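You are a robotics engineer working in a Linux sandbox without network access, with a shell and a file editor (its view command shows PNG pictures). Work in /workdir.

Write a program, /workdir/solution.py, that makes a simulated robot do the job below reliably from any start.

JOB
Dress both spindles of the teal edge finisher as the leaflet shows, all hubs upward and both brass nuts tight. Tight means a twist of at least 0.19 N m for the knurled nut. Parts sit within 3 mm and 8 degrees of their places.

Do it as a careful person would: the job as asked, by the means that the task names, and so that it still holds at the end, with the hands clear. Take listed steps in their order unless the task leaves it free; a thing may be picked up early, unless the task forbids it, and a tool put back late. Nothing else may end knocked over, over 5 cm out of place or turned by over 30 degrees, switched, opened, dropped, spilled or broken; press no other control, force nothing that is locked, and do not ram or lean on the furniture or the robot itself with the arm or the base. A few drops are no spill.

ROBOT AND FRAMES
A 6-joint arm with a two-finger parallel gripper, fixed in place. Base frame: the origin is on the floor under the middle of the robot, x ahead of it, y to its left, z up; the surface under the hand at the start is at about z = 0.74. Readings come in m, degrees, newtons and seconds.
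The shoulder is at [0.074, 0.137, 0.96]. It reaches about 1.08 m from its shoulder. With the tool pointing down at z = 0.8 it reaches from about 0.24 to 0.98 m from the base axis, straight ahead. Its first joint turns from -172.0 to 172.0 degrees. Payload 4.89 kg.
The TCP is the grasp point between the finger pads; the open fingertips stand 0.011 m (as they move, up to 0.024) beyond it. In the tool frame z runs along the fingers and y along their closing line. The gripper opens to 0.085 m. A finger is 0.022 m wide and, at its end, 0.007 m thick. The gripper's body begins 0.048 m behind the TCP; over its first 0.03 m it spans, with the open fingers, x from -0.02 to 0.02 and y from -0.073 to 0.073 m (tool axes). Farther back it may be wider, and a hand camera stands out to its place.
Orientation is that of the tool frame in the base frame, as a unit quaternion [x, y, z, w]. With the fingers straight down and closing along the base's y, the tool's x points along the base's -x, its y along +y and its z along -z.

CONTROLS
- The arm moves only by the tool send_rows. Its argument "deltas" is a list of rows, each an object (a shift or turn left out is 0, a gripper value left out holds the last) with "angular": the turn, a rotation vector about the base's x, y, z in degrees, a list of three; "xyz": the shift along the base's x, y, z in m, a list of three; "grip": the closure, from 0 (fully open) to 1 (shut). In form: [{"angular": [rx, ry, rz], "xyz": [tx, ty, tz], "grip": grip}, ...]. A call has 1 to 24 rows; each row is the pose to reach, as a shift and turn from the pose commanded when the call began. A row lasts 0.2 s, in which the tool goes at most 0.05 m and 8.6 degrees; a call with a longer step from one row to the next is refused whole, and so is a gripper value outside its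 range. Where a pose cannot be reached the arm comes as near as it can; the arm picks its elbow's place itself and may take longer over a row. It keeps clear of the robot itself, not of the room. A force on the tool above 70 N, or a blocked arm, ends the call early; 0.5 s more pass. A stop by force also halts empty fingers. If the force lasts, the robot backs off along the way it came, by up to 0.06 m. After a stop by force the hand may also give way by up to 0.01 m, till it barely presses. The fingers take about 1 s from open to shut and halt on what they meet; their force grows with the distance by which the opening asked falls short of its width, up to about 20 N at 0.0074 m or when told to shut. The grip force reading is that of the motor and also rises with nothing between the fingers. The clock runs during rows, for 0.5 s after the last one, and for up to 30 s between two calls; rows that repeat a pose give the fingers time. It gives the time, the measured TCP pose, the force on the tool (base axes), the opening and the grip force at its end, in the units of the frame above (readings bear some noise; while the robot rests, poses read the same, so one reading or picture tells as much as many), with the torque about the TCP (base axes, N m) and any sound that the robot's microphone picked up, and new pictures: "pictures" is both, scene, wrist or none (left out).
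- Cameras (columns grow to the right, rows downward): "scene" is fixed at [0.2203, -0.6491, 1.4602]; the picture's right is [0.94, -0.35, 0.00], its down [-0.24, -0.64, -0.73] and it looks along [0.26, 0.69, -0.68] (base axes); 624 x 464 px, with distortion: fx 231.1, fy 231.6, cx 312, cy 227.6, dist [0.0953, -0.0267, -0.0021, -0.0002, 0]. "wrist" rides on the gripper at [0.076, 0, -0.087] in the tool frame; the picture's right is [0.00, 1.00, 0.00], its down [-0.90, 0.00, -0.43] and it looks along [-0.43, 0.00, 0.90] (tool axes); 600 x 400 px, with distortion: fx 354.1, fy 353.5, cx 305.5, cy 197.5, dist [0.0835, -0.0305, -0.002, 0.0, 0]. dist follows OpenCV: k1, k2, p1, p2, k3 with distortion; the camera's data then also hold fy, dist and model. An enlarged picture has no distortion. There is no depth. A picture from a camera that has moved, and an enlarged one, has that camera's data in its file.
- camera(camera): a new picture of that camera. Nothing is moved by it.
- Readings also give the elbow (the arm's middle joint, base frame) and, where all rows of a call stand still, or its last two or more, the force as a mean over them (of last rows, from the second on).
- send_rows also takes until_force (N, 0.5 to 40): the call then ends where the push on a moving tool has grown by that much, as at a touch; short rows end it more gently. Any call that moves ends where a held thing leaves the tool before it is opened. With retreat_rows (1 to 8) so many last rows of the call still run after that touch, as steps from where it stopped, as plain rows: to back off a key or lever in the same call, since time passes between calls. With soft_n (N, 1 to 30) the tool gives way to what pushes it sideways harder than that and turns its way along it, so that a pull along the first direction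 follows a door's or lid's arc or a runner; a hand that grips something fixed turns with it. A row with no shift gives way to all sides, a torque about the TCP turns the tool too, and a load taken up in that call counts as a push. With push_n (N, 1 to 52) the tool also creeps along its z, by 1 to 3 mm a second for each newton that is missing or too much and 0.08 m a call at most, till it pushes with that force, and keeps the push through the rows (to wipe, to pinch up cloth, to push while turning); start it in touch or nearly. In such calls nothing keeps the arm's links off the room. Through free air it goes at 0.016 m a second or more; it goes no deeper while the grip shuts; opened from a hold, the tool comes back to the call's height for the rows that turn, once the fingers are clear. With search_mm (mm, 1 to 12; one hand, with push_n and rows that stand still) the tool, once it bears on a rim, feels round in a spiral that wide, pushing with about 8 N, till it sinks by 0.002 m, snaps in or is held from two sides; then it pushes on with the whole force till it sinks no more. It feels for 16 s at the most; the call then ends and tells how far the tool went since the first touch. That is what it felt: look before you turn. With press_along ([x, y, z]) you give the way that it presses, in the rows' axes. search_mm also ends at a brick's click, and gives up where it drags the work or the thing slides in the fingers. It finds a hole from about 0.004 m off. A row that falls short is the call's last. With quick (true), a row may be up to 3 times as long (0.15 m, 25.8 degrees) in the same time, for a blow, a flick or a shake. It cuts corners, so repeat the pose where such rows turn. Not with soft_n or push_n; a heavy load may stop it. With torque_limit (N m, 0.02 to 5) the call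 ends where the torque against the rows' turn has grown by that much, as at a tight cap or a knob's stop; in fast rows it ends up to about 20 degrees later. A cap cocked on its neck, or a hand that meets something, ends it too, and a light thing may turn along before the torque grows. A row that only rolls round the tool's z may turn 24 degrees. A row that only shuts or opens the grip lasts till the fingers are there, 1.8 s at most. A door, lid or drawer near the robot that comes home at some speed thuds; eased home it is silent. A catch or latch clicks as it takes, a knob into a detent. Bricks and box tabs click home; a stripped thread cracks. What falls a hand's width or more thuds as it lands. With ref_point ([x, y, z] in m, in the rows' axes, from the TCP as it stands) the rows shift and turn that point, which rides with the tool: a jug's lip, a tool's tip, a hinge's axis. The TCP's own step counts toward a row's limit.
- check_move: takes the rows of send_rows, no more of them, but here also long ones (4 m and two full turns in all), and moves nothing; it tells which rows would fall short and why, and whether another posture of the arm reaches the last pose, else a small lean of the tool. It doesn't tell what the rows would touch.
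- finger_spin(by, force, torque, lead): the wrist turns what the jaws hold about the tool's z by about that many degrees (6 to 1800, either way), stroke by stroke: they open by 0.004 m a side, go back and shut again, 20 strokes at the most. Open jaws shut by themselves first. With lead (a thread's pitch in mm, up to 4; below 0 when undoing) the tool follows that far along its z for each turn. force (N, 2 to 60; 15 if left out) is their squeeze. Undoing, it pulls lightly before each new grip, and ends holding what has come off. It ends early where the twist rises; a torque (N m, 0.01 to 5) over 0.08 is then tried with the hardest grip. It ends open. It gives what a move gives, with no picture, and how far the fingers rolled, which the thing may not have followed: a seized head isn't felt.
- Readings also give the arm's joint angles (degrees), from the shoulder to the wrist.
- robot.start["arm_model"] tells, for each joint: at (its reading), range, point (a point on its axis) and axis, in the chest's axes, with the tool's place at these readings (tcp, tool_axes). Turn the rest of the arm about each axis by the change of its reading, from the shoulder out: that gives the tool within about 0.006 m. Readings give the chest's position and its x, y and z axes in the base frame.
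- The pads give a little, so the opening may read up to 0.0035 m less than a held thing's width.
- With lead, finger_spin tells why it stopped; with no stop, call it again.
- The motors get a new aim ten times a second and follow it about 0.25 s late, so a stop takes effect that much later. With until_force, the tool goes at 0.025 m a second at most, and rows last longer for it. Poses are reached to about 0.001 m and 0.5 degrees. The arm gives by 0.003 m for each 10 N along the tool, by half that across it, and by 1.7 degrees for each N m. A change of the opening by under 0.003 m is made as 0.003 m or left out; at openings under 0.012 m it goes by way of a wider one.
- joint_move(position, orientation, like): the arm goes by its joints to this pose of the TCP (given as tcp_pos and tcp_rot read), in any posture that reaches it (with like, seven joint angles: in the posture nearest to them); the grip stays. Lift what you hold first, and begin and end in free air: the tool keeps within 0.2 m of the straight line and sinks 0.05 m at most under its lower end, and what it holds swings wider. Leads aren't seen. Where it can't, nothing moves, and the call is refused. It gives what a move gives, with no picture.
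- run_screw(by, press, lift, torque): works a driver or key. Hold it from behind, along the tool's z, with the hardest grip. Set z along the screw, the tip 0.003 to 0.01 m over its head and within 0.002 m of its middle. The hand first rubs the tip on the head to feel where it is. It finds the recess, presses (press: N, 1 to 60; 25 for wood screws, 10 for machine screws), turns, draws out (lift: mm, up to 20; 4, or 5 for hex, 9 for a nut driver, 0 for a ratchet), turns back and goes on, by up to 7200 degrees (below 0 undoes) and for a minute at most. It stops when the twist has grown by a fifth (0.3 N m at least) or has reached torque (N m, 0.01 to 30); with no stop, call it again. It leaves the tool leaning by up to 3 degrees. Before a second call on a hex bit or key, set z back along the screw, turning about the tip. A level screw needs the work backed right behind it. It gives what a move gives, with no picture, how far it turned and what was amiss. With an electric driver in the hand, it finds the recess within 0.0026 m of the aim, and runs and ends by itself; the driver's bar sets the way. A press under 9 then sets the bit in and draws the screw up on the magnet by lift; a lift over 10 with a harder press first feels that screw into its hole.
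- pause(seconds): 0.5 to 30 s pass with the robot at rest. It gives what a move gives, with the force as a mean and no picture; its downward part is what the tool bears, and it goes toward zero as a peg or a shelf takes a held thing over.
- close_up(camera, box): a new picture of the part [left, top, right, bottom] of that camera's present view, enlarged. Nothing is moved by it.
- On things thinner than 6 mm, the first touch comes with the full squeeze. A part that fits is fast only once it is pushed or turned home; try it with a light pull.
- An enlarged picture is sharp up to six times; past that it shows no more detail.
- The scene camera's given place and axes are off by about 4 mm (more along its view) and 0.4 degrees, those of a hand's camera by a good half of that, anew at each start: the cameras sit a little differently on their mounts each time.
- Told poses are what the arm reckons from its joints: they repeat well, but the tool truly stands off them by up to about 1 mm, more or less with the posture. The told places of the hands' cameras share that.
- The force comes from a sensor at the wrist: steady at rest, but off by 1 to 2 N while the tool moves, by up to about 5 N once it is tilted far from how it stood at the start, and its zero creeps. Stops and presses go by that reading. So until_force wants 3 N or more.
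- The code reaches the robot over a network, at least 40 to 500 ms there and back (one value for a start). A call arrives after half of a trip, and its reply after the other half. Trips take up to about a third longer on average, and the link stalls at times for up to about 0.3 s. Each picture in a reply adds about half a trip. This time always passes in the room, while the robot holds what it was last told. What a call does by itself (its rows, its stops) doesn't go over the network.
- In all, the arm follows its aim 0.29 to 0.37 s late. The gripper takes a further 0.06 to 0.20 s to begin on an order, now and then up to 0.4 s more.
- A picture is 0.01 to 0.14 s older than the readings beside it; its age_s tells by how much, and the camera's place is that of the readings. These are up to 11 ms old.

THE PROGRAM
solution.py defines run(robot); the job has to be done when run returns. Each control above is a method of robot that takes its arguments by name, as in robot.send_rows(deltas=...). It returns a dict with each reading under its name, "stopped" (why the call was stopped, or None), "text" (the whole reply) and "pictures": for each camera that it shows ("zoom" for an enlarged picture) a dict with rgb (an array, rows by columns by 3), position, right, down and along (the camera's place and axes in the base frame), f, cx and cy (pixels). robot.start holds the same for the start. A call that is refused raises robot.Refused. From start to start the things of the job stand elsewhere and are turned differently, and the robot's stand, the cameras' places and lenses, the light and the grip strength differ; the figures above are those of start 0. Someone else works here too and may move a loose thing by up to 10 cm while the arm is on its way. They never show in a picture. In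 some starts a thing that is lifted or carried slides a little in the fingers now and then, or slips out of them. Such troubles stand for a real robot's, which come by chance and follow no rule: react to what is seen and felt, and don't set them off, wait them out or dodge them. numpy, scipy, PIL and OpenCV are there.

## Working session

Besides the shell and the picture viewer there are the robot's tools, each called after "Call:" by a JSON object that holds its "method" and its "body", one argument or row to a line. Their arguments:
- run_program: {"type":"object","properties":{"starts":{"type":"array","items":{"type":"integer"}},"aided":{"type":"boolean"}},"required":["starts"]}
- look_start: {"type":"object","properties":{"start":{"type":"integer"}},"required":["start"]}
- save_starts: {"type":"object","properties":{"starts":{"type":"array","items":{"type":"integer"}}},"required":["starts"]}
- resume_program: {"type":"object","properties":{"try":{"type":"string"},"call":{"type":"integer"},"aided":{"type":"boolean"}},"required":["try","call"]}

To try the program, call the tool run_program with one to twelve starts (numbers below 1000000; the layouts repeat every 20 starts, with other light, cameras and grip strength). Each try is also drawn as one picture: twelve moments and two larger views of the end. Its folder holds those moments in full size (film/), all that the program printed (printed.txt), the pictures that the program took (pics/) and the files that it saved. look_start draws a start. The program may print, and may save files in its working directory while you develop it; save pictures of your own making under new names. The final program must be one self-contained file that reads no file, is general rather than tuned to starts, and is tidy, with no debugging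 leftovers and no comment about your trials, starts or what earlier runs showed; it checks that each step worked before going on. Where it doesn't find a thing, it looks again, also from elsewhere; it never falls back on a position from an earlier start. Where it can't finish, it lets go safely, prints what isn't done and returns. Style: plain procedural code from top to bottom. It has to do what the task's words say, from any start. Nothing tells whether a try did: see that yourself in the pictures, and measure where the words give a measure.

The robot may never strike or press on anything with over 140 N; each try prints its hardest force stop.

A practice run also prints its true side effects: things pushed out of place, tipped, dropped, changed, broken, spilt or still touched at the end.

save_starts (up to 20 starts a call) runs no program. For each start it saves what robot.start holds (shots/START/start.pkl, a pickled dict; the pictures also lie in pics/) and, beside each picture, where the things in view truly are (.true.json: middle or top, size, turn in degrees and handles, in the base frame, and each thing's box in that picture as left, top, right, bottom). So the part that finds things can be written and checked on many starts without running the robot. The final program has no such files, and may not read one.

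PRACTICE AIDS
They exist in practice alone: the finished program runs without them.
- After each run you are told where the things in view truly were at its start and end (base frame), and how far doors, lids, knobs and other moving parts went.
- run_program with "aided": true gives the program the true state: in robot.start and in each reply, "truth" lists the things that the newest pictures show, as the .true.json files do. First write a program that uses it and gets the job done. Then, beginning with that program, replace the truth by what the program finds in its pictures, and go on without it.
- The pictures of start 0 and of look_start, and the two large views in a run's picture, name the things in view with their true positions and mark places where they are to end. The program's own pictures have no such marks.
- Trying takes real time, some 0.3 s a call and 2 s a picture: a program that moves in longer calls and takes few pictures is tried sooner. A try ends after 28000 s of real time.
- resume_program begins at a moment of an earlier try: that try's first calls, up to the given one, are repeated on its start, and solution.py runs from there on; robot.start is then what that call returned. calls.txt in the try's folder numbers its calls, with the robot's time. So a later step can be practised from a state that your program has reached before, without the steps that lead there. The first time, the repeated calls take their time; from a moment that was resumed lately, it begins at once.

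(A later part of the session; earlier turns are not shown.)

```bash
cd /workdir; ls; ls dev; wc -l dev/main.py dev/hooks.py; sed -n 1,420p dev/main.py
```

```text
dev
pics
runs
shots
solution.py
start0
003_zoom.png
004_zoom.png
005_zoom.png
006_zoom.png
007_zoom.png
011_zoom.png
012_zoom.png
a.png
b.png
build.sh
cal.pkl
cal.py
det.py
ed.py
exp1.py
exp2.py
exp3.py
exp4.py
exp5.py
exph.py
geo.py
hooks.py
layouts.pkl
leaf.png
lib0.py
m_scene0.png
m_scene1.png
m_wrist0.png
m_wrist1.png
main.py
main_v1.py
mont.py
o101.png
o107.png
pics.py
sheet.py
sp.png
stats.py
t1.py
t2.py
t3.py
t4.py
t5.py
t6.py
t7.py
t8.py
t9.py
  841 dev/main.py
   54 dev/hooks.py
  895 total
"""Dresses both spindles of the edge finisher as its leaflet shows.

Lengths are in m and angles in degrees, in the base frame. The hand's pose is
[x, y, z, yaw, tilt]: at yaw 0 the fingers close along y and the camera is on the
robot's side; a positive tilt points the fingers away from the camera's side.
"""
import re
from collections import namedtuple
from itertools import combinations
from types import SimpleNamespace

import cv2
import numpy as np
from scipy.ndimage import gaussian_filter1d, maximum_filter1d
from scipy.optimize import least_squares
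from scipy.spatial.transform import Rotation

# radius, disc: of the widest piece; hub: radius where it is gripped;
# grip: height of the fingertips over the part's underside.
Part = namedtuple('Part', 'radius disc hub height grip colour')
PARTS = {
    'flange': Part(0.024, 0.004, 0.014, 0.014, 0.0055, 'steel'),
    'bristle wheel': Part(0.050, 0.018, 0.018, 0.030, 0.0195, 'dark'),
    'burnisher': Part(0.024, 0.028, 0.024, 0.028, 0.0120, 'red'),
    'cotton wheel': Part(0.050, 0.016, 0.018, 0.028, 0.0175, 'yellow'),
    'felt wheel': Part(0.045, 0.014, 0.018, 0.026, 0.0155, 'white'),
    'spacer': Part(0.013, 0.012, 0.013, 0.012, 0.0015, 'blue'),
    'nut': Part(0.017, 0.016, 0.017, 0.016, 0.0030, 'yellow'),
}
STEPS = [('flange', 'left'), ('flange', 'right'), ('bristle wheel', 'left'), ('burnisher', 'left'),
         ('cotton wheel', 'right'), ('felt wheel', 'right'), ('spacer', 'right'),
         ('nut', 'left'), ('nut', 'right')]
HEX_BORE, ROUND_BORE = 0.00635, 0.005235    # from the middle to the wall
NUT_TWIST, NUT_PITCH = 0.25, 1.5            # N m, mm

# The finisher; heights are over the table.
HOUSING_HALF = np.array([0.060, 0.138])
HOUSING_TOP, COLLAR_LEVEL, FIRST_SEAT = 0.050, 0.0525, 0.062
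COLLAR_RADIUS, TIP_RADIUS, SPINDLE_GAP = 0.0238, 0.00396, 0.150
TIP = {'left': 0.149, 'right': 0.157}
THREAD, NUT_LEAD_IN = 0.019, 0.0055         # how far under the tip the hexagon begins, and a nut first rests

# The robot.
FULL_OPENING, PALM = 0.0852, 0.048
SHOULDER = np.array([0.06, 0.0, 0.96])
ARM_LENGTH, ARM_OFFSET, WRIST_LINK, HAND_LENGTH = 0.805, 0.127, 0.100, 0.242
CARRY, SURVEY = 0.225, 0.380                # heights of the TCP over the table

# The map of the table, and colours against the table's own:
# log brightness, log red/green, log blue/green, spread of brightness, spread of hue.
CELL = 0.002
CORNER = np.array([0.2, -0.8])
GRID = CORNER + CELL * np.stack(np.mgrid[0:520, 0:750], -1)
COLOURS = {
    'table': (0.0, 0.0, 0.0, 0.25, 0.025),
    'steel': (-0.1, -0.07, 0.12, 0.3, 0.04),
    'white': (0.3, -0.03, 0.07, 0.08, 0.03),
    'dark': (-1.1, 0.06, 0.05, 0.3, 0.07),
    'yellow': (-0.3, 0.15, -0.8, 0.4, 0.2),
    'red': (-0.85, 0.36, 0.0, 0.3, 0.12),
    'blue': (-0.5, -0.4, 0.62, 0.4, 0.17),
    'teal': (-0.35, -0.64, 0.15, 0.4, 0.14),
    'wood': (0.0, 0.2, -0.17, 0.3, 0.07),
}


class Setback(Exception):
    """A step did not work."""


# ---------------------------------------------------------------- moving

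def orientation(yaw, tilt):
    return Rotation.from_euler('ZY', [yaw, 180 - tilt], degrees=True)


def direction(angle):
    return np.stack([np.cos(np.radians(angle)), np.sin(np.radians(angle))], -1)


def wrap(angle, period):
    return (angle + period / 2) % period - period / 2


def bearing(xy):
    return np.degrees(np.arctan2(xy[1] - SHOULDER[1], xy[0] - SHOULDER[0]))


def finger_reach(opening):
    """How far the fingertips stand beyond the TCP."""
    return np.interp(opening, [0, 0.013, 0.0255, 0.0384, 0.0516, 0.0684, 0.0852],
                     [0.0243, 0.0247, 0.0243, 0.0233, 0.0211, 0.0173, 0.0113])


def wrist_joint(pose):
    """Where the forearm ends at this pose, and how far that is from the shoulder."""
    axis = orientation(*pose[3:]).apply([0, 0, 1])
    centre = pose[:3] - HAND_LENGTH * axis - SHOULDER
    swing = np.arcsin(ARM_OFFSET / max(np.hypot(*centre[:2]), ARM_OFFSET))
    sideways = np.r_[direction(np.degrees(np.arctan2(centre[1], centre[0]) - swing) + 90), 0]
    link = np.cross(sideways, axis)
    joint = centre + WRIST_LINK * link / np.linalg.norm(link)
    return SHOULDER + joint, np.linalg.norm(joint - ARM_OFFSET * sideways)


def in_reach(pose):
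    return wrist_joint(np.asarray(pose))[1] < ARM_LENGTH


def take_over_pose(job):
    """Takes the measured pose for the commanded one."""
    job.rotation = Rotation.from_quat(job.reading['tcp_rot'])
    axes, joints = job.rotation.as_matrix(), job.reading['joint angles']
    rough = joints[0] - joints[-1]
    yaw = rough + wrap(np.degrees(np.arctan2(-axes[0, 1], axes[1, 1])) - rough, 360)
    tilt = np.degrees(np.arctan2(axes[:2, 2] @ direction(yaw), -axes[2, 2]))
    job.pose = np.r_[job.reading['tcp_pos'], yaw, tilt]


def move(job, goal, step=0.04, touch=None):
    """Goes straight to a pose. Returns False if a touch of so many newtons ended the move."""
    start, goal = job.pose, np.array(goal, float)
    way = goal - start
    count = int(np.ceil(max(np.linalg.norm(way[:3]) / step, np.linalg.norm(way[3:]) / 7, 1)))
    poses = [*np.linspace(start, goal, count + 1)[1:], goal]
    guard = {'until_force': touch} if touch else {}
    for first in range(0, len(poses), 24):
        batch = poses[first:first + 24]
        rows = [{'xyz': (pose[:3] - job.pose[:3]).tolist(),
                 'angular': (orientation(*pose[3:]) * job.rotation.inv()).as_rotvec(degrees=True).tolist()}
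                for pose in batch]
        job.reading = job.robot.send_rows(deltas=rows, **guard)
        job.pose = batch[-1]
        reached, stopped = np.array(job.reading['tcp_pos']), job.reading['stopped']
        touched = bool(touch and stopped and 'as much as was asked' in stopped)
        if touched:
            job.pose = start + way * ((reached - start[:3]) @ way[:3]) / (way[:3] @ way[:3])
        elif stopped or np.linalg.norm(reached - job.pose[:3]) > 0.005:
            take_over_pose(job)
            raise Setback(stopped or 'the arm fell short of a pose')
        job.rotation = orientation(*job.pose[3:])
        if touched:
            return False
    return True


def move_to_height(job, z, **how):
    return move(job, np.r_[job.pose[:2], z, job.pose[3:]], **how)


def rise(job):
    if job.pose[2] < job.table + CARRY - 0.001:
        move_to_height(job, job.table + CARRY, step=0.025)


def set_opening(job, opening):
    closure = float(np.clip(1 - opening / FULL_OPENING, 0, 1))
    job.reading = job.robot.send_rows(deltas=[{'grip': closure}])


def holds(job, kind):
    return -0.004 < job.reading['gripper_width'] - 2 * PARTS[kind].hub < 0.002 and job.reading['grasp_force'] > 5


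# ---------------------------------------------------------------- the hand's camera

def as_view(picture):
    return SimpleNamespace(
        rgb=picture['rgb'].astype(np.float32), position=np.array(picture['position']),
        axes=np.array([picture['right'], picture['down'], picture['along']]),
        focal=np.array([picture['f'], picture.get('fy', picture['f'])]),
        centre=np.array([picture['cx'], picture['cy']]), dist=picture.get('dist', np.zeros(5)))


def corrected(view, error):
    """The view with its camera shifted and turned, in its own axes, by the mount's error."""
    return SimpleNamespace(**{**vars(view), 'position': view.position + error[:3] @ view.axes,
                              'axes': Rotation.from_rotvec(error[3:]).as_matrix() @ view.axes})


def project(view, points):
    local = (points - view.position) @ view.axes.T
    x, y = local[..., 0] / local[..., 2], local[..., 1] / local[..., 2]
    k1, k2, p1, p2, k3 = view.dist
    r2 = x * x + y * y
    radial = 1 + r2 * (k1 + r2 * (k2 + r2 * k3))
    return view.centre + view.focal * np.stack([x * radial + 2 * p1 * x * y + p2 * (r2 + 2 * x * x),
                                                y * radial + 2 * p2 * x * y + p1 * (r2 + 2 * y * y)], -1)


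def sample(view, points):
    """The picture's colours at a grid of points in the room."""
    pixels = np.clip(project(view, points), -1, 9999).astype(np.float32)
    return cv2.remap(view.rgb, pixels[..., 0], pixels[..., 1], cv2.INTER_LINEAR, borderMode=cv2.BORDER_REPLICATE)


def along_sight(view, point, z):
    """The point at height z that the camera sees in the same place."""
    return view.position + (point - view.position) * (z - view.position[2]) / (point[2] - view.position[2])


def wide_view(job):
    return corrected(as_view(job.robot.camera(camera='wrist')['pictures']['wrist']), job.camera_error)


def close_view(job, point, radius):
    """An enlarged picture of what lies within that radius of a point."""
    tool = Rotation.from_quat(job.reading['tcp_rot'])
    camera = corrected(SimpleNamespace(**{
        **vars(job.camera), 'position': job.reading['tcp_pos'] + tool.apply(job.camera.position),
        'axes': tool.apply(job.camera.axes)}), job.camera_error)
    size = np.array(camera.rgb.shape[1::-1])
    half = size / size[1] * np.clip(camera.focal[0] * radius / np.linalg.norm(point - camera.position), 34, 190)
    middle = np.clip(project(camera, point), half, size - half)
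    box = [int(edge) for edge in np.r_[middle - half, middle + half]]
    return corrected(as_view(job.robot.close_up(camera='wrist', box=box)['pictures']['zoom']), job.camera_error)


# ---------------------------------------------------------------- outlines in enlarged pictures

def circle(radius):
    normals = direction(np.arange(0, 360, 6))
    return SimpleNamespace(points=radius * normals, normals=normals, spins=[0])


def hexagon(apothem):
    """A hexagon with a corner on its x axis."""
    angles = np.repeat(np.arange(30, 360, 60), 9)
    along = np.tile(np.linspace(-0.45, 0.45, 9), 6)[:, None]
    return SimpleNamespace(points=apothem * (direction(angles) + along * direction(angles + 90)),
                           normals=direction(angles), spins=np.arange(-30, 30, 4))


def bore(kind):
    return circle(ROUND_BORE) if kind == 'nut' else hexagon(HEX_BORE)


def in_room(face, flat, origin=1):
    """Puts flat points on a face [x, y, z, yaw, pitch, spin]; with origin 0, flat directions."""
    axes = Rotation.from_euler('ZYZ', face[3:], degrees=True).as_matrix()
    return origin * face[:3] + flat @ axes[:, :2].T


def search_outline(view, outline, face, reach):
    """Slides and spins an outline within a face's plane. Returns the best face and its match, up to 1."""
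    pixel = 0.00015
    slack = int(reach / pixel)
    half = slack + int(np.linalg.norm(outline.points, axis=1).max() / pixel) + 2
    image = sample(view, in_room(face, pixel * np.stack(np.mgrid[-half:half + 1, -half:half + 1], -1)))
    dx, dy = np.gradient(cv2.GaussianBlur(np.sqrt(image + 4), (0, 0), 1.3), axis=(0, 1))
    energy = (dx * dx + dy * dy).sum(2)
    edges = ((dx + 1j * dy) ** 2).sum(2) / (energy + 6 * np.median(energy) + 1e-5)
    best, best_match = face, -1
    for spin in outline.spins:
        turn = complex(*direction(spin))
        match = np.zeros((2 * slack + 1, 2 * slack + 1))
        for point, normal in zip(outline.points @ [1, 1j] * turn / pixel, outline.normals @ [1, 1j] * turn):
            i, j = half - slack + round(point.real), half - slack + round(point.imag)
            match += (edges[i:i + 2 * slack + 1, j:j + 2 * slack + 1] / normal ** 2).real / len(outline.points)
        if match.max() > best_match:
            shift = pixel * (np.array(np.unravel_index(match.argmax(), match.shape)) - slack)
            best, best_match = np.r_[in_room(face, shift), face[3:5], face[5] + spin], match.max()
    return best, best_match


def best_outline(view, outline, reach, faces):
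    return max((search_outline(view, outline, face, reach) for face in faces), key=lambda found: found[1])


def fit_outline(view, outline, face, rise_by=0.0, pitch_by=0.0):
    """Fits an outline to the edges near it; its height and pitch may change by about so much.

    Returns the face and the share of the outline that lies on an edge.
    """
    freedom = np.array([0.01, 0.01, rise_by, 0, pitch_by, 20 * (len(outline.spins) > 1)])
    tangents = outline.normals @ [[0, 1], [-1, 0]]
    guess, change = face, np.zeros(6)
    for span in (0.0009, 0.0006, 0.0004):
        points, normals, along = in_room(face, outline.points), *(
            in_room(face, flat, 0) for flat in (outline.normals, tangents))
        steps = np.arange(-span - 0.0003, span + 0.0003, 0.00002)
        lines = points[:, None] + normals[:, None] * steps[:, None]
        profile = sum(sample(view, lines + shift * along[:, None]) for shift in np.linspace(-4e-4, 4e-4, 7))
        slope = np.linalg.norm(gaussian_filter1d(profile, 4, axis=1, order=1), axis=2)
        crests = slope * (slope == maximum_filter1d(slope, 7, axis=1)) * (abs(steps) <= span)
        outermost = ((crests >= 0.4 * crests.max(1)[:, None]) * np.arange(len(steps))).argmax(1)
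        found = project(view, lines[np.arange(len(lines)), outermost])
        across = (project(view, points + 1e-4 * along) - project(view, points)) @ [[0, 1], [-1, 0]]
        across /= np.linalg.norm(across, axis=1)[:, None]

        def misfit(trial):
            model = project(view, in_room(guess + freedom * trial, outline.points))
            return np.r_[((model - found) * across).sum(1), trial]

        solution = least_squares(misfit, change, loss='cauchy', f_scale=1.0)
        change = solution.x
        face = guess + freedom * change
    tolerance = max(1.3, 0.00015 * view.focal[0] / np.linalg.norm(face[:3] - view.position))
    return face, np.mean(abs(solution.fun[:-6]) < tolerance)


def measure_bore(job, kind, top, reach):
    """The top face of a part that lies flat near this point, or None."""
    view = close_view(job, top, reach + 0.009)
    face, match = search_outline(view, bore(kind), np.r_[top, 0, 0, 0], reach)
    face, share = fit_outline(view, bore(kind), face)
    return face if match > 0.45 and share > 0.6 else None


# ---------------------------------------------------------------- the map of the table

def disc_kernel(inner, outer):
    count = int(outer / CELL) + 1
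    distance = CELL * np.hypot(*np.mgrid[-count:count + 1, -count:count + 1])
    return ((distance >= inner) & (distance <= outer)).astype(np.uint8)


def share_around(mask, seen, inner, outer):
    """For each cell, the share of a ring around it that the mask covers."""
    kernel = disc_kernel(inner, outer) / disc_kernel(inner, outer).sum()
    covered, visible = (cv2.filter2D(layer.astype(np.float32), -1, kernel) for layer in (mask, seen))
    return covered / np.maximum(visible, 0.75)


def distance_from(xy):
    return np.hypot(GRID[..., 0] - xy[0], GRID[..., 1] - xy[1])


def cells(points):
    index = np.round((points[..., :2] - CORNER) / CELL).astype(int)
    return tuple(np.moveaxis(np.clip(index, 0, np.array(GRID.shape[:2]) - 1), -1, 0))


def on_housing(job, xy, margin=0.0):
    middle = (job.spindles['left'] + job.spindles['right']) / 2
    local = (xy - middle) @ direction(job.facing + np.array([0, 90])).T
    return (abs(local) < HOUSING_HALF + margin).all(-1)


def colour_chart(job):
    """Takes a picture with the fingers open and sorts the map's cells by their colour."""
    view, level = wide_view(job), job.table + 0.015
    points = np.dstack([GRID, np.full(GRID.shape[:2], level)])
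    local, pixels = (points - view.position) @ view.axes.T, project(view, points)
    seen = local[..., 2] > 0.7 * np.linalg.norm(local, axis=2)
    seen &= ((pixels > 1) & (pixels < np.array(view.rgb.shape[1::-1]) - 2)).all(2)
    seen &= (local[..., 1] < 0.14 * local[..., 2]) | (abs(local[..., 0]) < 0.3 * local[..., 2])
    view.rgb = cv2.GaussianBlur(view.rgb, (0, 0), 0.8)
    red, green, blue = np.moveaxis(np.log(cv2.GaussianBlur(sample(view, points), (0, 0), 0.7) + 6), 2, 0)
    tone = np.dstack([(red + green + blue) / 3, red - green, blue - green])
    tone -= np.median(tone[seen & (tone[..., 2] < 0) & (abs(tone[..., 1]) < 0.15)], 0)
    plain = (seen & (np.hypot(tone[..., 1], tone[..., 2]) < 0.05) & (abs(tone[..., 0]) < 0.6)).astype(np.float32)
    shade = cv2.GaussianBlur(np.dstack([tone * plain[..., None], plain]), (0, 0), 20)
    tone -= shade[..., :3] / (shade[..., 3:] + 0.002)
    costs = [((tone[..., 0] - light) / spread) ** 2 + ((tone[..., 1:] - np.float32(hue)) ** 2).sum(2) / tint ** 2
             + 2 * np.log(spread * tint * tint) for light, *hue, spread, tint in COLOURS.values()]
    nearest = np.argmin(costs, 0)
    masks = {name: seen & (nearest == index) for index, name in enumerate(COLOURS)}
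    return SimpleNamespace(view=view, level=level, seen=seen, masks=masks)


def round_patches(chart, colour, ground, inner, radius):
    """Round patches of a colour that lie on the ground mask, as (point, score) pairs."""
    own = chart.masks[colour] | chart.masks['white'] & (colour == 'steel')
    around = share_around(1.0 * ground - own, chart.seen, radius + 0.005, radius + 0.015)
    score = cv2.GaussianBlur(share_around(own, chart.seen, inner, radius - 0.002) * around, (0, 0), 1.5)
    patches = []
    while score.max() > 0.25 and len(patches) < 6:
        xy = GRID[np.unravel_index(score.argmax(), score.shape)]
        patches.append((np.r_[xy, chart.level], float(score.max())))
        score[distance_from(xy) < 2 * radius] = 0
    return patches


def note_leaflet(job, chart):
    """Marks large white areas as the leaflet's board."""
    contours, _ = cv2.findContours(chart.masks['white'].astype(np.uint8), cv2.RETR_EXTERNAL, cv2.CHAIN_APPROX_SIMPLE)
    for contour in contours:
        if cv2.contourArea(contour) * CELL ** 2 > 0.012:
            cv2.fillConvexPoly(job.leaflet, cv2.convexHull(contour), 1)


def note_parts(job, chart):
    """Adds the loose parts that a chart shows to the list, or renews their entries."""
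    ground = chart.masks['table'] | chart.masks['teal'] & on_housing(job, GRID, 0.05)
    for kind in {kind for kind, _ in job.to_do}:
        part = PARTS[kind]
        inner = part.hub + 0.008 if 'wheel' in kind else 0.007
        for point, score in round_patches(chart, part.colour, ground, inner, part.radius):
            floor = job.table + HOUSING_TOP
            if not on_housing(job, along_sight(chart.view, point, floor + 0.7 * part.disc)[:2]):
                floor = job.table
            xy = along_sight(chart.view, point, floor + 0.7 * part.disc)[:2]
            sight = np.array([along_sight(chart.view, point, job.table + z)[:2] for z in np.arange(0.05, 0.17, 0.01)])
            on_spindle = any(np.linalg.norm(sight - spindle, axis=1).min() < 0.015 for spindle in job.spindles.values())
            in_wall = floor == job.table and on_housing(job, xy, part.radius / 2)
            if on_spindle or in_wall or job.leaflet[cells(xy)] or np.linalg.norm(xy - SHOULDER[:2]) > 1.15:
                continue
            entry = next((old for old in job.loose
                          if old.kind == kind and np.linalg.norm(old.xy - xy) < part.radius + 0.015), None)
            if entry is None:
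                job.loose.append(SimpleNamespace(kind=kind, xy=xy, floor=floor, score=score, misses=0, tried=[]))
            elif score > entry.score - 0.2:
                entry.xy, entry.floor, entry.score = xy, floor, max(score, entry.score)


def forget_gone_parts(job, chart):
    """Drops the entries whose place a chart shows bare."""
    for entry in list(job.loose):
        part, ground = PARTS[entry.kind], 'table' if entry.floor < job.table + 0.02 else 'teal'
        place = along_sight(chart.view, np.r_[entry.xy, entry.floor + 0.7 * part.disc], chart.level)
        if chart.masks[ground][distance_from(place) < part.radius].mean() > 0.8:
            job.loose = [other for other in job.loose if other is not entry]


def sweep(job, attempt):
    """Charts the table from above; each attempt looks from other places."""
    yaw, shift = [(0, 0), (45, 0.07), (-45, -0.07)][attempt % 3]
    rise(job)
    set_opening(job, FULL_OPENING)
```

```bash
cd /workdir; sed -n 420,900p dev/main.py; cat dev/hooks.py; cat dev/build.sh; cat dev/ed.py
```

```text
    set_opening(job, FULL_OPENING)
    move(job, np.r_[pulled_into_reach([*job.pose[:2], job.table + SURVEY, job.pose[3], 0])])
    charts = []
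    for row, (x, tilt) in enumerate([(0.37, 0), (0.57, 0), (0.73, 10)]):
        for y in [-0.33, -0.04, 0.25][::(-1) ** row]:
            move(job, pulled_into_reach([x, y + shift, job.table + SURVEY, yaw, tilt]))
            charts.append(colour_chart(job))
    return charts


def list_parts(job, charts):
    for chart in charts:
        note_parts(job, chart)
    for chart in charts:
        forget_gone_parts(job, chart)


def pulled_into_reach(pose):
    pose = np.array(pose, float)
    while not in_reach(pose) and np.linalg.norm(pose[:2] - SHOULDER[:2]) > 0.4:
        pose[:2] -= 0.005 * direction(bearing(pose))
    return pose


def height_map(job, leave_out=None):
    """How high things stand on each cell; 0 where the table is free."""
    heights = job.leaflet * (job.table + np.minimum(1.4 * CELL * np.cumsum(job.leaflet, 0) + 0.015, 0.27))
    blocks = [(on_housing(job, GRID), job.table + HOUSING_TOP + 0.003)]
    for side, spindle in job.spindles.items():
        distance, top = distance_from(spindle), job.table + FIRST_SEAT
        lug = spindle + 0.48 * (spindle - job.spindles['left' if side == 'right' else 'right'])
        blocks += [(distance < 0.008, job.table + TIP[side]), (distance < COLLAR_RADIUS, top),
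                   (distance_from(lug) < 0.016, job.table + 0.01)]
        for part in (PARTS[kind] for kind in job.dressed[side]):
            blocks += [(distance < part.radius, top + part.disc), (distance < part.hub, top + part.height)]
            top += part.height
    blocks += [(distance_from(entry.xy) < PARTS[entry.kind].radius + 0.004, entry.floor + PARTS[entry.kind].height)
               for entry in job.loose if entry.score > 0.4
               and (leave_out is None or np.linalg.norm(entry.xy - leave_out) > 0.025)]
    for mask, top in blocks:
        heights[mask] = np.maximum(heights[mask], top)
    return heights.astype(np.float32)


def free_spot(job):
    """A roomy place near the hand, within the stretch of table that the things stand on."""
    room = CELL * cv2.distanceTransform((height_map(job) == 0).astype(np.uint8), cv2.DIST_L2, 5)
    reach = distance_from(SHOULDER)
    allowed = ((GRID > job.bounds[0]) & (GRID < job.bounds[1])).all(2) & (reach > 0.42) & (reach < 0.8)
    merit = np.where(allowed, np.minimum(room, 0.15) - 0.03 * distance_from(job.pose), -1)
    return GRID[np.unravel_index(merit.argmax(), merit.shape)]


# ---------------------------------------------------------------- finding the finisher

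def find_spindles(job, charts):
    """Takes the best pair of steel collars on teal for the spindles."""
    pairs = []
    for chart in charts:
        collars = [(along_sight(chart.view, point, job.table + COLLAR_LEVEL)[:2], score) for point, score
                   in round_patches(chart, 'steel', chart.masks['teal'], 0.005, COLLAR_RADIUS + 0.002)]
        pairs += [(a[1] + b[1], a[0], b[0]) for a, b in combinations(collars, 2)
                  if abs(np.linalg.norm(a[0] - b[0]) - SPINDLE_GAP) < 0.012 and not job.leaflet[cells(a[0])]]
    if not pairs:
        raise Setback('the finisher is not to be seen')
    _, *best = max(pairs, key=lambda pair: pair[0])
    set_spindles(job, *sorted(best, key=lambda xy: -xy[1]))


def set_spindles(job, left, right):
    job.spindles = {'left': left, 'right': right}
    job.facing = np.degrees(np.arctan2(right[0] - left[0], left[1] - right[1]))


def feel_table(job):
    """Measures the table's height by a light touch."""
    spot = free_spot(job)
    move(job, [*spot, job.table + CARRY, bearing(spot), 0])
    move_to_height(job, job.table + 0.08, step=0.02)
    if move_to_height(job, job.table - 0.01, step=0.003, touch=4):
        raise Setback('no table under the hand')
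    height = job.pose[2] - finger_reach(job.reading['gripper_width'])
    rise(job)
    if abs(height - job.table) > 0.012:
        raise Setback('something lies on the place for feeling the table')
    job.table = height


def sight_spindles(job, twist):
    """Measures each spindle's collar from above and its tip from three sides, just where a held part will be."""
    sightings = []
    for index, (side, xy) in enumerate(job.spindles.items()):
        collar = (COLLAR_LEVEL, COLLAR_RADIUS, 0.05, 0.28, (0.0003, 0.002))
        tip = (TIP[side], TIP_RADIUS, 0, 0.013, (0.00015, 0.0003))
        for turn, (level, radius, ahead, above, doubt) in [(0, collar), (-100, tip), (0, tip), (100, tip)]:
            centre, yaw = np.r_[xy, job.table + level], bearing(xy) + turn + twist
            move(job, pulled_into_reach([*xy + ahead * direction(yaw), centre[2] + above, yaw, 0]), step=0.025)
            view = close_view(job, centre, radius + 0.012)
            face, match = best_outline(view, circle(radius), 0.012, [
                np.r_[along_sight(view, centre, centre[2] + shift), 0, 0, 0] for shift in np.linspace(-0.009, 0.009, 7)])
            face, _ = fit_outline(view, circle(radius), face, rise_by=0.005)
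            if match > 0.4:
                sightings.append((view, index, centre[2], view.axes @ (face[:3] - view.position), doubt))
        rise(job)
    return sightings


def calibrate(job, attempt):
    """Solves for the spindles' exact places and the error of the camera's mount."""
    job.camera_error = np.zeros(6)
    sightings = sight_spindles(job, 20 * attempt)

    def misfit(unknown):
        errors = [unknown[:3] / 0.002, unknown[3:6] / 0.003]
        for view, index, level, seen, (across, along) in sightings:
            camera, ray = corrected(view, unknown[:6]), seen / np.linalg.norm(seen)
            error = camera.axes @ (np.r_[unknown[6 + 2 * index:8 + 2 * index], level] - camera.position) - seen
            errors.append((error - (error @ ray) * ray) / across + (error @ ray) * ray / along)
        return np.concatenate(errors)

    solution = least_squares(misfit, np.r_[np.zeros(6), job.spindles['left'], job.spindles['right']],
                             x_scale=0.001, loss='soft_l1')
    left, right = solution.x[6:8], solution.x[8:]
    agreeing = (abs(solution.fun[6:]).reshape(-1, 3) < 5).all(1).sum()
    if agreeing < 7 or abs(np.linalg.norm(left - right) - SPINDLE_GAP) > 0.002:
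        raise Setback('the spindles are not seen well')
    job.camera_error = solution.x[:6]
    set_spindles(job, left, right)


def get_bearings(job):
    for attempt in range(3):
        try:
            charts = sweep(job, attempt)
            for chart in charts:
                note_leaflet(job, chart)
            find_spindles(job, charts)
            list_parts(job, charts)
            places = [*job.spindles.values(), *(entry.xy for entry in job.loose if entry.score > 0.7)]
            job.bounds = np.min(places, 0), np.max(places, 0)
            feel_table(job)
            calibrate(job, attempt)
            return
        except Setback as setback:
            print('Looking again:', setback)
    raise Setback('the finisher could not be located')


# ---------------------------------------------------------------- picking up

def find_part(job, kind):
    """Looks closely at a loose part of this kind. Returns its entry and its top face."""
    sweeps = 0
    for _ in range(10):
        entry = max((entry for entry in job.loose if entry.kind == kind),
                    key=lambda entry: entry.score - 0.2 * entry.misses, default=None)
        if entry is None or entry.score - 0.2 * entry.misses < 0.2:
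            if sweeps == 3:
                break
            list_parts(job, sweep(job, sweeps))
            sweeps += 1
            continue
        aim = entry.xy
        yaw = bearing(aim) + [0, 70, -70][entry.misses % 3]
        move(job, pulled_into_reach([*aim, job.table + CARRY, yaw, 0]))
        set_opening(job, FULL_OPENING)
        list_parts(job, [colour_chart(job)])
        if any(entry is other for other in job.loose):
            face = measure_bore(job, kind, np.r_[entry.xy, entry.floor + PARTS[kind].height], 0.009)
            if face is not None:
                entry.xy = face[:2]
                return entry, face
            entry.misses += 1
    raise Setback(f'no {kind} is to be seen')


def hand_points(opening):
    """Points on the underside of the hand, in the tool frame."""
    tip, half = finger_reach(opening), opening / 2
    outline = [(0.011, half, tip), (0.011, half + 0.007, tip), (0.012, half + 0.012, tip - 0.02),
               (0.018, half + 0.024, tip - 0.032), (0.02, half + 0.035, tip - 0.045), (0.02, 0.073, -PALM),
               (0.02, 0.045, -PALM), (0.02, 0.015, -PALM)]
    points = [(a * x, b * y, z) for x, y, z in outline for a in (-1, 0, 1) for b in (-1, 1)]
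    points += [(x, y, -0.068) for x in (-0.06, -0.045, 0.05, 0.065, 0.08, 0.095) for y in (-0.018, 0, 0.018)]
    points += [(*radius * direction(angle), z) for radius, z in ((0.04, -0.075), (0.05, -0.14), (0.07, -0.19))
               for angle in range(0, 360, 15)]
    return np.array(points)


def grasp_pose(kind, xy, floor, yaw, tilt):
    """The pose that has the hub between the pads and their lowest corner at the part's grip height."""
    part, slope = PARTS[kind], np.radians(abs(tilt))
    edge = 0.011 * (1 if tilt >= 0 else -1)
    inset = np.clip(0.002 / max(np.tan(slope), 1e-6), 0.0025, 0.011 * np.cos(slope))
    corner = np.r_[xy - np.sign(edge) * inset * direction(yaw), floor + part.grip]
    return np.r_[corner - orientation(yaw, tilt).apply([edge, 0, finger_reach(2 * part.hub)]), yaw, tilt]


def plan_grasp(job, entry):
    """The grasp that is in reach, keeps best clear of everything else and is upright if it can be."""
    heights = height_map(job, leave_out=entry.xy)
    margins = [(cv2.dilate(heights, disc_kernel(0, margin)), penalty) for margin, penalty
               in ((0.002, 3000), (0.005, 300), (0.008, 60), (0.012, 15), (0.02, 10))]
    hand, plans = hand_points(2 * PARTS[entry.kind].hub + 0.012), []
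    for tilt in (0, 10, 20, 27, 33, 39, 45, -10, -20, -30):
        for turn in range(-175, 156, 5 if tilt == 0 else 10):
            pose = grasp_pose(entry.kind, entry.xy, entry.floor, bearing(entry.xy) + turn, tilt)
            if not (in_reach(pose) and in_reach(np.r_[pose[:2], job.table + CARRY, pose[3:]])):
                continue
            points = np.vstack([pose[:3] + orientation(*pose[3:]).apply(hand), wrist_joint(pose)[0] - [0, 0, 0.07]])
            cost = sum(penalty for layer, penalty in margins if (layer[cells(points)] > points[:, 2]).any())
            cost += sum(400 for tried in entry.tried if np.linalg.norm(tried[3:] - pose[3:]) < 20)
            plans.append((cost + 100 * (tilt != 0) + abs(tilt) + 0.1 * abs(turn), pose))
    if not plans:
        raise Setback(f'the {entry.kind} is out of reach')
    pose = min(plans, key=lambda plan: plan[0])[1]
    entry.tried.append(pose)
    return pose


def reach_for(job, kind, pose):
    """Brings the fingers down on both sides of a part's hub."""
    move(job, np.r_[pose[:2], job.table + CARRY, pose[3:]])
    set_opening(job, 2 * PARTS[kind].hub + 0.012)
    if not move(job, pose, step=0.005, touch=5) and job.pose[2] > pose[2] + 0.002:
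        raise Setback(f'the hand met something on its way to the {kind}')


def lift(job, kind, floor, spin):
    """Closes the fingers on a part whose underside is at that height, and raises it."""
    set_opening(job, 0)
    if not holds(job, kind):
        raise Setback(f'the fingers did not close on the {kind}')
    job.held = SimpleNamespace(kind=kind, drop=job.reading['tcp_pos'][2] - floor, spin=spin - job.pose[3])
    job.loose = [entry for entry in job.loose if np.linalg.norm(entry.xy - job.pose[:2]) > 0.03]
    rise(job)


def pick_up(job, kind):
    entry, face = find_part(job, kind)
    pose = plan_grasp(job, entry)
    reach_for(job, kind, pose)
    if pose[4] == 0:
        face = measure_bore(job, kind, face[:3], 0.005)
        if face is None:
            raise Setback(f'the {kind} is not between the fingers')
        move(job, job.pose + np.r_[face[:2] - job.reading['tcp_pos'][:2], 0, 0, 0])
    job.loose = [other for other in job.loose if other is not entry]
    lift(job, kind, entry.floor, face[5])


def let_go(job):
    set_opening(job, job.reading['gripper_width'] + 0.013)
    job.held = None


def put_down(job):
    """Sets the held part on a free spot of the table."""
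    held, spot = job.held, free_spot(job)
    rise(job)
    offset = grasp_pose(held.kind, np.zeros(2), 0, bearing(spot), job.pose[4])[:2]
    move(job, [*spot + offset, job.table + CARRY, bearing(spot), job.pose[4]])
    move_to_height(job, job.table + held.drop + 0.06, step=0.02)
    if move_to_height(job, job.table + held.drop - 0.012, step=0.003, touch=4):
        raise Setback(f'the {held.kind} did not come to rest on the table')
    let_go(job)
    job.loose.append(SimpleNamespace(kind=held.kind, xy=spot, floor=job.table, score=2.0, misses=0, tried=[]))
    rise(job)


# ---------------------------------------------------------------- dressing a spindle

def seat_height(job, side):
    return job.table + FIRST_SEAT + sum(PARTS[kind].height for kind in job.dressed[side])


def measure_held(job):
    """The top face of the part in the fingers."""
    kind = job.held.kind
    top = np.array(job.reading['tcp_pos']) + [0, 0, PARTS[kind].height - job.held.drop]
    view = close_view(job, top, 0.02)
    face, match = best_outline(view, bore(kind), 0.008, [
        np.r_[top - [0, 0, sag], job.pose[3], pitch, 0] for sag in (0, 0.005) for pitch in (0, -8, 8)])
    face, share = fit_outline(view, bore(kind), face, rise_by=0.004, pitch_by=8)
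    if match < 0.4 or share < 0.6:
        raise Setback(f'the {kind} does not sit well in the fingers')
    return face


def line_up(job, side, offset):
    """Brings the held part level over a spindle, with its bore turned that far from the hexagon's likely turn."""
    held, spindle, aim = job.held, job.spindles[side], job.facing + offset
    yaw = bearing(spindle)
    if held.kind != 'nut':
        yaw += wrap(aim - held.spin - yaw, 60)
    move(job, [*spindle, job.table + CARRY, yaw, job.pose[4]])
    for _ in range(4):
        face = measure_held(job)
        held.drop, held.spin = job.reading['tcp_pos'][2] - face[2] + PARTS[held.kind].height, face[5]
        turn = 0 if held.kind == 'nut' else wrap(aim - face[3] - face[5], 60)
        lean = face[4] if abs(face[4]) > 1.5 else 0
        move(job, job.pose + np.r_[spindle - face[:2], 0, turn, lean])
        if abs(turn) < 2 and lean == 0:
            return
    raise Setback(f'the {held.kind} keeps shifting in the fingers')


def slide_on(job, side):
    """Lowers the held part down a spindle and lets go; where it is held up, lifts it and lines it up anew."""
    held, tip = job.held, job.table + TIP[side]
    if held.kind == 'nut':
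        rest, engaged = tip - NUT_LEAD_IN, tip - NUT_LEAD_IN + 0.002
    else:
        rest, engaged = seat_height(job, side), tip - THREAD - 0.004
    for offset in (0, 0, 10, -10, 20, -20, 30):
        line_up(job, side, offset)
        move_to_height(job, max(rest + held.drop - 0.004, tip - PALM + 0.003), step=0.003, touch=7)
        if job.pose[2] - held.drop < engaged:
            let_go(job)
            return
        rise(job)
    raise Setback(f'the {held.kind} does not go on the spindle')


def tighten(job, side):
    """Runs the nut between the open fingers down its spindle until it is tight."""
    move(job, [*job.spindles[side], job.pose[2], job.pose[3], 0])
    for _ in range(6):
        job.reading = job.robot.finger_spin(by=1080, lead=NUT_PITCH, torque=NUT_TWIST, force=20)
        take_over_pose(job)
        stopped = job.reading['stopped'] or ''
        slipped_at = re.search(r'at about ([\d.]+) N m', stopped)
        if 'rose to the torque' in stopped or slipped_at and float(slipped_at[1]) > 0.21:
            return
        if stopped and not slipped_at:
            raise Setback(stopped)
    raise Setback('the nut does not come tight')


def height_on_spindle(job, kind, side):
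    """Looks at a spindle. Returns the height of this part's underside there, or None if it is not on it."""
    part, spindle, seat, tip = PARTS[kind], job.spindles[side], seat_height(job, side), job.table + TIP[side]
    move(job, [*spindle - 0.03 * direction(bearing(spindle)), job.table + CARRY, bearing(spindle), 0])
    set_opening(job, FULL_OPENING)
    view = close_view(job, np.r_[spindle, (seat + tip) / 2 + part.height], 0.05)
    outline = bore(kind) if kind == 'nut' else circle(part.hub - 0.0002)
    face, match = best_outline(view, outline, 0.0005, [
        np.r_[spindle, level + part.height, 0, 0, 0] for level in np.arange(seat - 0.002, tip + 0.002, 0.001)])
    _, green, blue = np.median(sample(view, in_room(face, circle(0.011).points)[None])[0], 0)
    if match < 0.4 or kind == 'nut' and blue > 0.6 * green:
        return None
    return face[2] - part.height


def free_hand(job):
    """Leaves the hand empty and raised. Returns whether it had lost a part."""
    for _ in range(3):
        try:
            job.reading = job.robot.pause(seconds=0.5)
            lost = job.held is not None and not holds(job, job.held.kind)
            if job.held is None or lost:
                let_go(job)
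                rise(job)
            else:
                put_down(job)
            return lost
        except Setback as setback:
            print('While backing off:', setback)
    raise Setback('the hand cannot be freed')


def dress(job, kind, side):
    """Fits one part, and looks at the spindle after each attempt."""
    spindle, height = job.spindles[side], None
    for _ in range(8):
        done = lost = False
        try:
            if height is None:
                pick_up(job, kind)
                while job.pose[4] != 0:
                    put_down(job)
                    pick_up(job, kind)
                slide_on(job, side)
            else:
                reach_for(job, kind, grasp_pose(kind, spindle, height, bearing(spindle), 0))
                if kind != 'nut':
                    lift(job, kind, height, job.facing)
                    slide_on(job, side)
            if kind == 'nut':
                tighten(job, side)
            rise(job)
            done = True
        except Setback as setback:
            print('Trying again:', setback)
            lost = free_hand(job)
        height = height_on_spindle(job, kind, side)
        if height is not None and height < seat_height(job, side) + 0.0015 and (done or kind != 'nut'):
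            job.dressed[side].append(kind)
            return
        if height is None and (lost or done):
            list_parts(job, sweep(job, 0))
    raise Setback(f'the {kind} could not be fitted on the {side} spindle')


def run(robot):
    job = SimpleNamespace(robot=robot, reading=robot.start, table=0.74, camera_error=np.zeros(6), held=None,
                          leaflet=np.zeros(GRID.shape[:2], np.uint8), loose=[], to_do=list(STEPS),
                          dressed={'left': [], 'right': []})
    take_over_pose(job)
    job.camera = as_view(robot.start['pictures']['wrist'])
    job.camera.position = job.rotation.inv().apply(job.camera.position - job.pose[:3])
    job.camera.axes = job.rotation.inv().apply(job.camera.axes)
    try:
        get_bearings(job)
        while job.to_do:
            dress(job, *job.to_do[0])
            job.to_do.pop(0)
        move_to_height(job, job.table + CARRY + 0.05)
        print('Both spindles are dressed and both nuts are tight.')
    except Setback as setback:
        print('Stopped:', setback)
        print('Not done:', ', '.join(f'{kind} ({side})' for kind, side in job.to_do))


# ---- development hooks
import time as _time, pickle as _pickle, traceback as _tb
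_N=[0]; _TRUTH=[None]; _ALL=[]
import builtins as _b
def print(*a):
    t=' '.join(map(str,a))
    if t.startswith(('Trying','While','Looking','Stopped','Not done','Both','Traceback')): _b.print(f'<{_N[0]}>',t[-300:])
    _ALL.append(t)
def _f(v):
    if isinstance(v,np.ndarray): return str(np.round(v,4).tolist())
    if isinstance(v,(float,np.floating)): return f'{v:.4f}'
    if isinstance(v,(tuple,list)): return '('+', '.join(_f(x) for x in v)+')'
    if isinstance(v,SimpleNamespace): return '{'+', '.join(f'{k}={_f(x)}' for k,x in vars(v).items() if k in('kind','xy','score','floor','drop','spin'))+'}'
    return str(v)
def _trace(name,args=True):
    g=globals()[name]
    def w(*a,**k):
        r=g(*a,**k)
        print(f'  [{_N[0]}] {name}',_f([x for x in a if isinstance(x,str)]) if args else '','->',_f(r))
        return r
    globals()[name]=w
for _n in ('fit_outline','plan_grasp','free_spot','height_on_spindle','measure_held','find_part'): _trace(_n)
_trace('best_outline'); _trace('measure_bore')
class _Robot:
    def __init__(s,r): s.r=r; s.start=r.start; s.Refused=r.Refused
    def __getattr__(s,n):
        def call(**k):
            _N[0]+=1
            r=getattr(s.r,n)(**k)
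            if r.get('truth') and n in('camera','close_up'):
                _TRUTH[0]=r['truth']
                if n=='close_up': print(f'  [{_N[0]}] truth',[(t['name'],t['centre'],t['yaw'],t['tilt']) for t in r['truth'] if 'centre' in t and t['name']!='leaflet'][:4])
            if n=='finger_spin': print(f'  [{_N[0]}] spin',' | '.join(l for l in r['text'].split('\n') if not l.startswith(('joint','elbow','chest','tcp_rot'))))
            elif n=='send_rows' and (r['stopped'] or r.get('sound') or 'until_force' in k or 'grip' in k['deltas'][0]):
                print(f"  [{_N[0]}] t={r['t']} p={r['tcp_pos']} F={r['contact_force']} T={r['wrist_torque']} w={r['gripper_width']} g={r['grasp_force']}",(r['stopped'] or '').replace("the force on the tool changed by as much as was asked; the commanded pose now lies on the row's line, as far along as the tool got",'TOUCH'),r.get('sound') or '')
            return r
        return call
_dress=dress
def dress(job,kind,side):
    _pickle.dump({k:v for k,v in vars(job).items() if k not in('robot','camera','reading')},open(f'job_{_N[0]}.pkl','wb'))
    print('=====',kind,side,'t',job.reading['t'],'call',_N[0]); return _dress(job,kind,side)
_gb=get_bearings
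def get_bearings(job):
    _gb(job)
    print('table',_f(job.table),'spindles',_f(list(job.spindles.values())),'facing',_f(job.facing),'err',_f(job.camera_error),'bounds',_f(job.bounds))
    for e in job.loose: print('   ',_f(e))
    _pickle.dump({k:v for k,v in vars(job).items() if k not in('robot','camera','reading')},open('job.pkl','wb'))
_run=run
def run(robot):
    try: _run(_Robot(robot))
    except Exception: print(_tb.format_exc())
    open('log.txt','w').write('\n'.join(_ALL))
#!/bin/sh
cd /workdir
if [ "$1" = final ]; then cp dev/main.py solution.py; else cat dev/main.py dev/hooks.py > solution.py; fi
python3 -c "import ast;ast.parse(open('solution.py').read())" && wc -l solution.py
import re
class Ed:
    def __init__(s,p='/workdir/dev/main.py'): s.p=p; s.s=open(p).read()
    def swap(s,name,new):
        i=s.s.index('def '+name+'('); m=re.search(r'\n\n\n(def |# ---)',s.s[i:]); j=i+m.start() if m else len(s.s)
        s.s=s.s[:i]+new.strip('\n')+('' if m else '\n')+s.s[j:]
    def drop(s,name):
        i=s.s.index('def '+name+'('); m=re.search(r'\n\n\n(def |# ---)',s.s[i:]); s.s=s.s[:i]+s.s[i+m.start()+3:]
    def rep(s,a,b):
        assert s.s.count(a)==1,(s.s.count(a),a); s.s=s.s.replace(a,b)
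    def save(s): open(s.p,'w').write(s.s)
```

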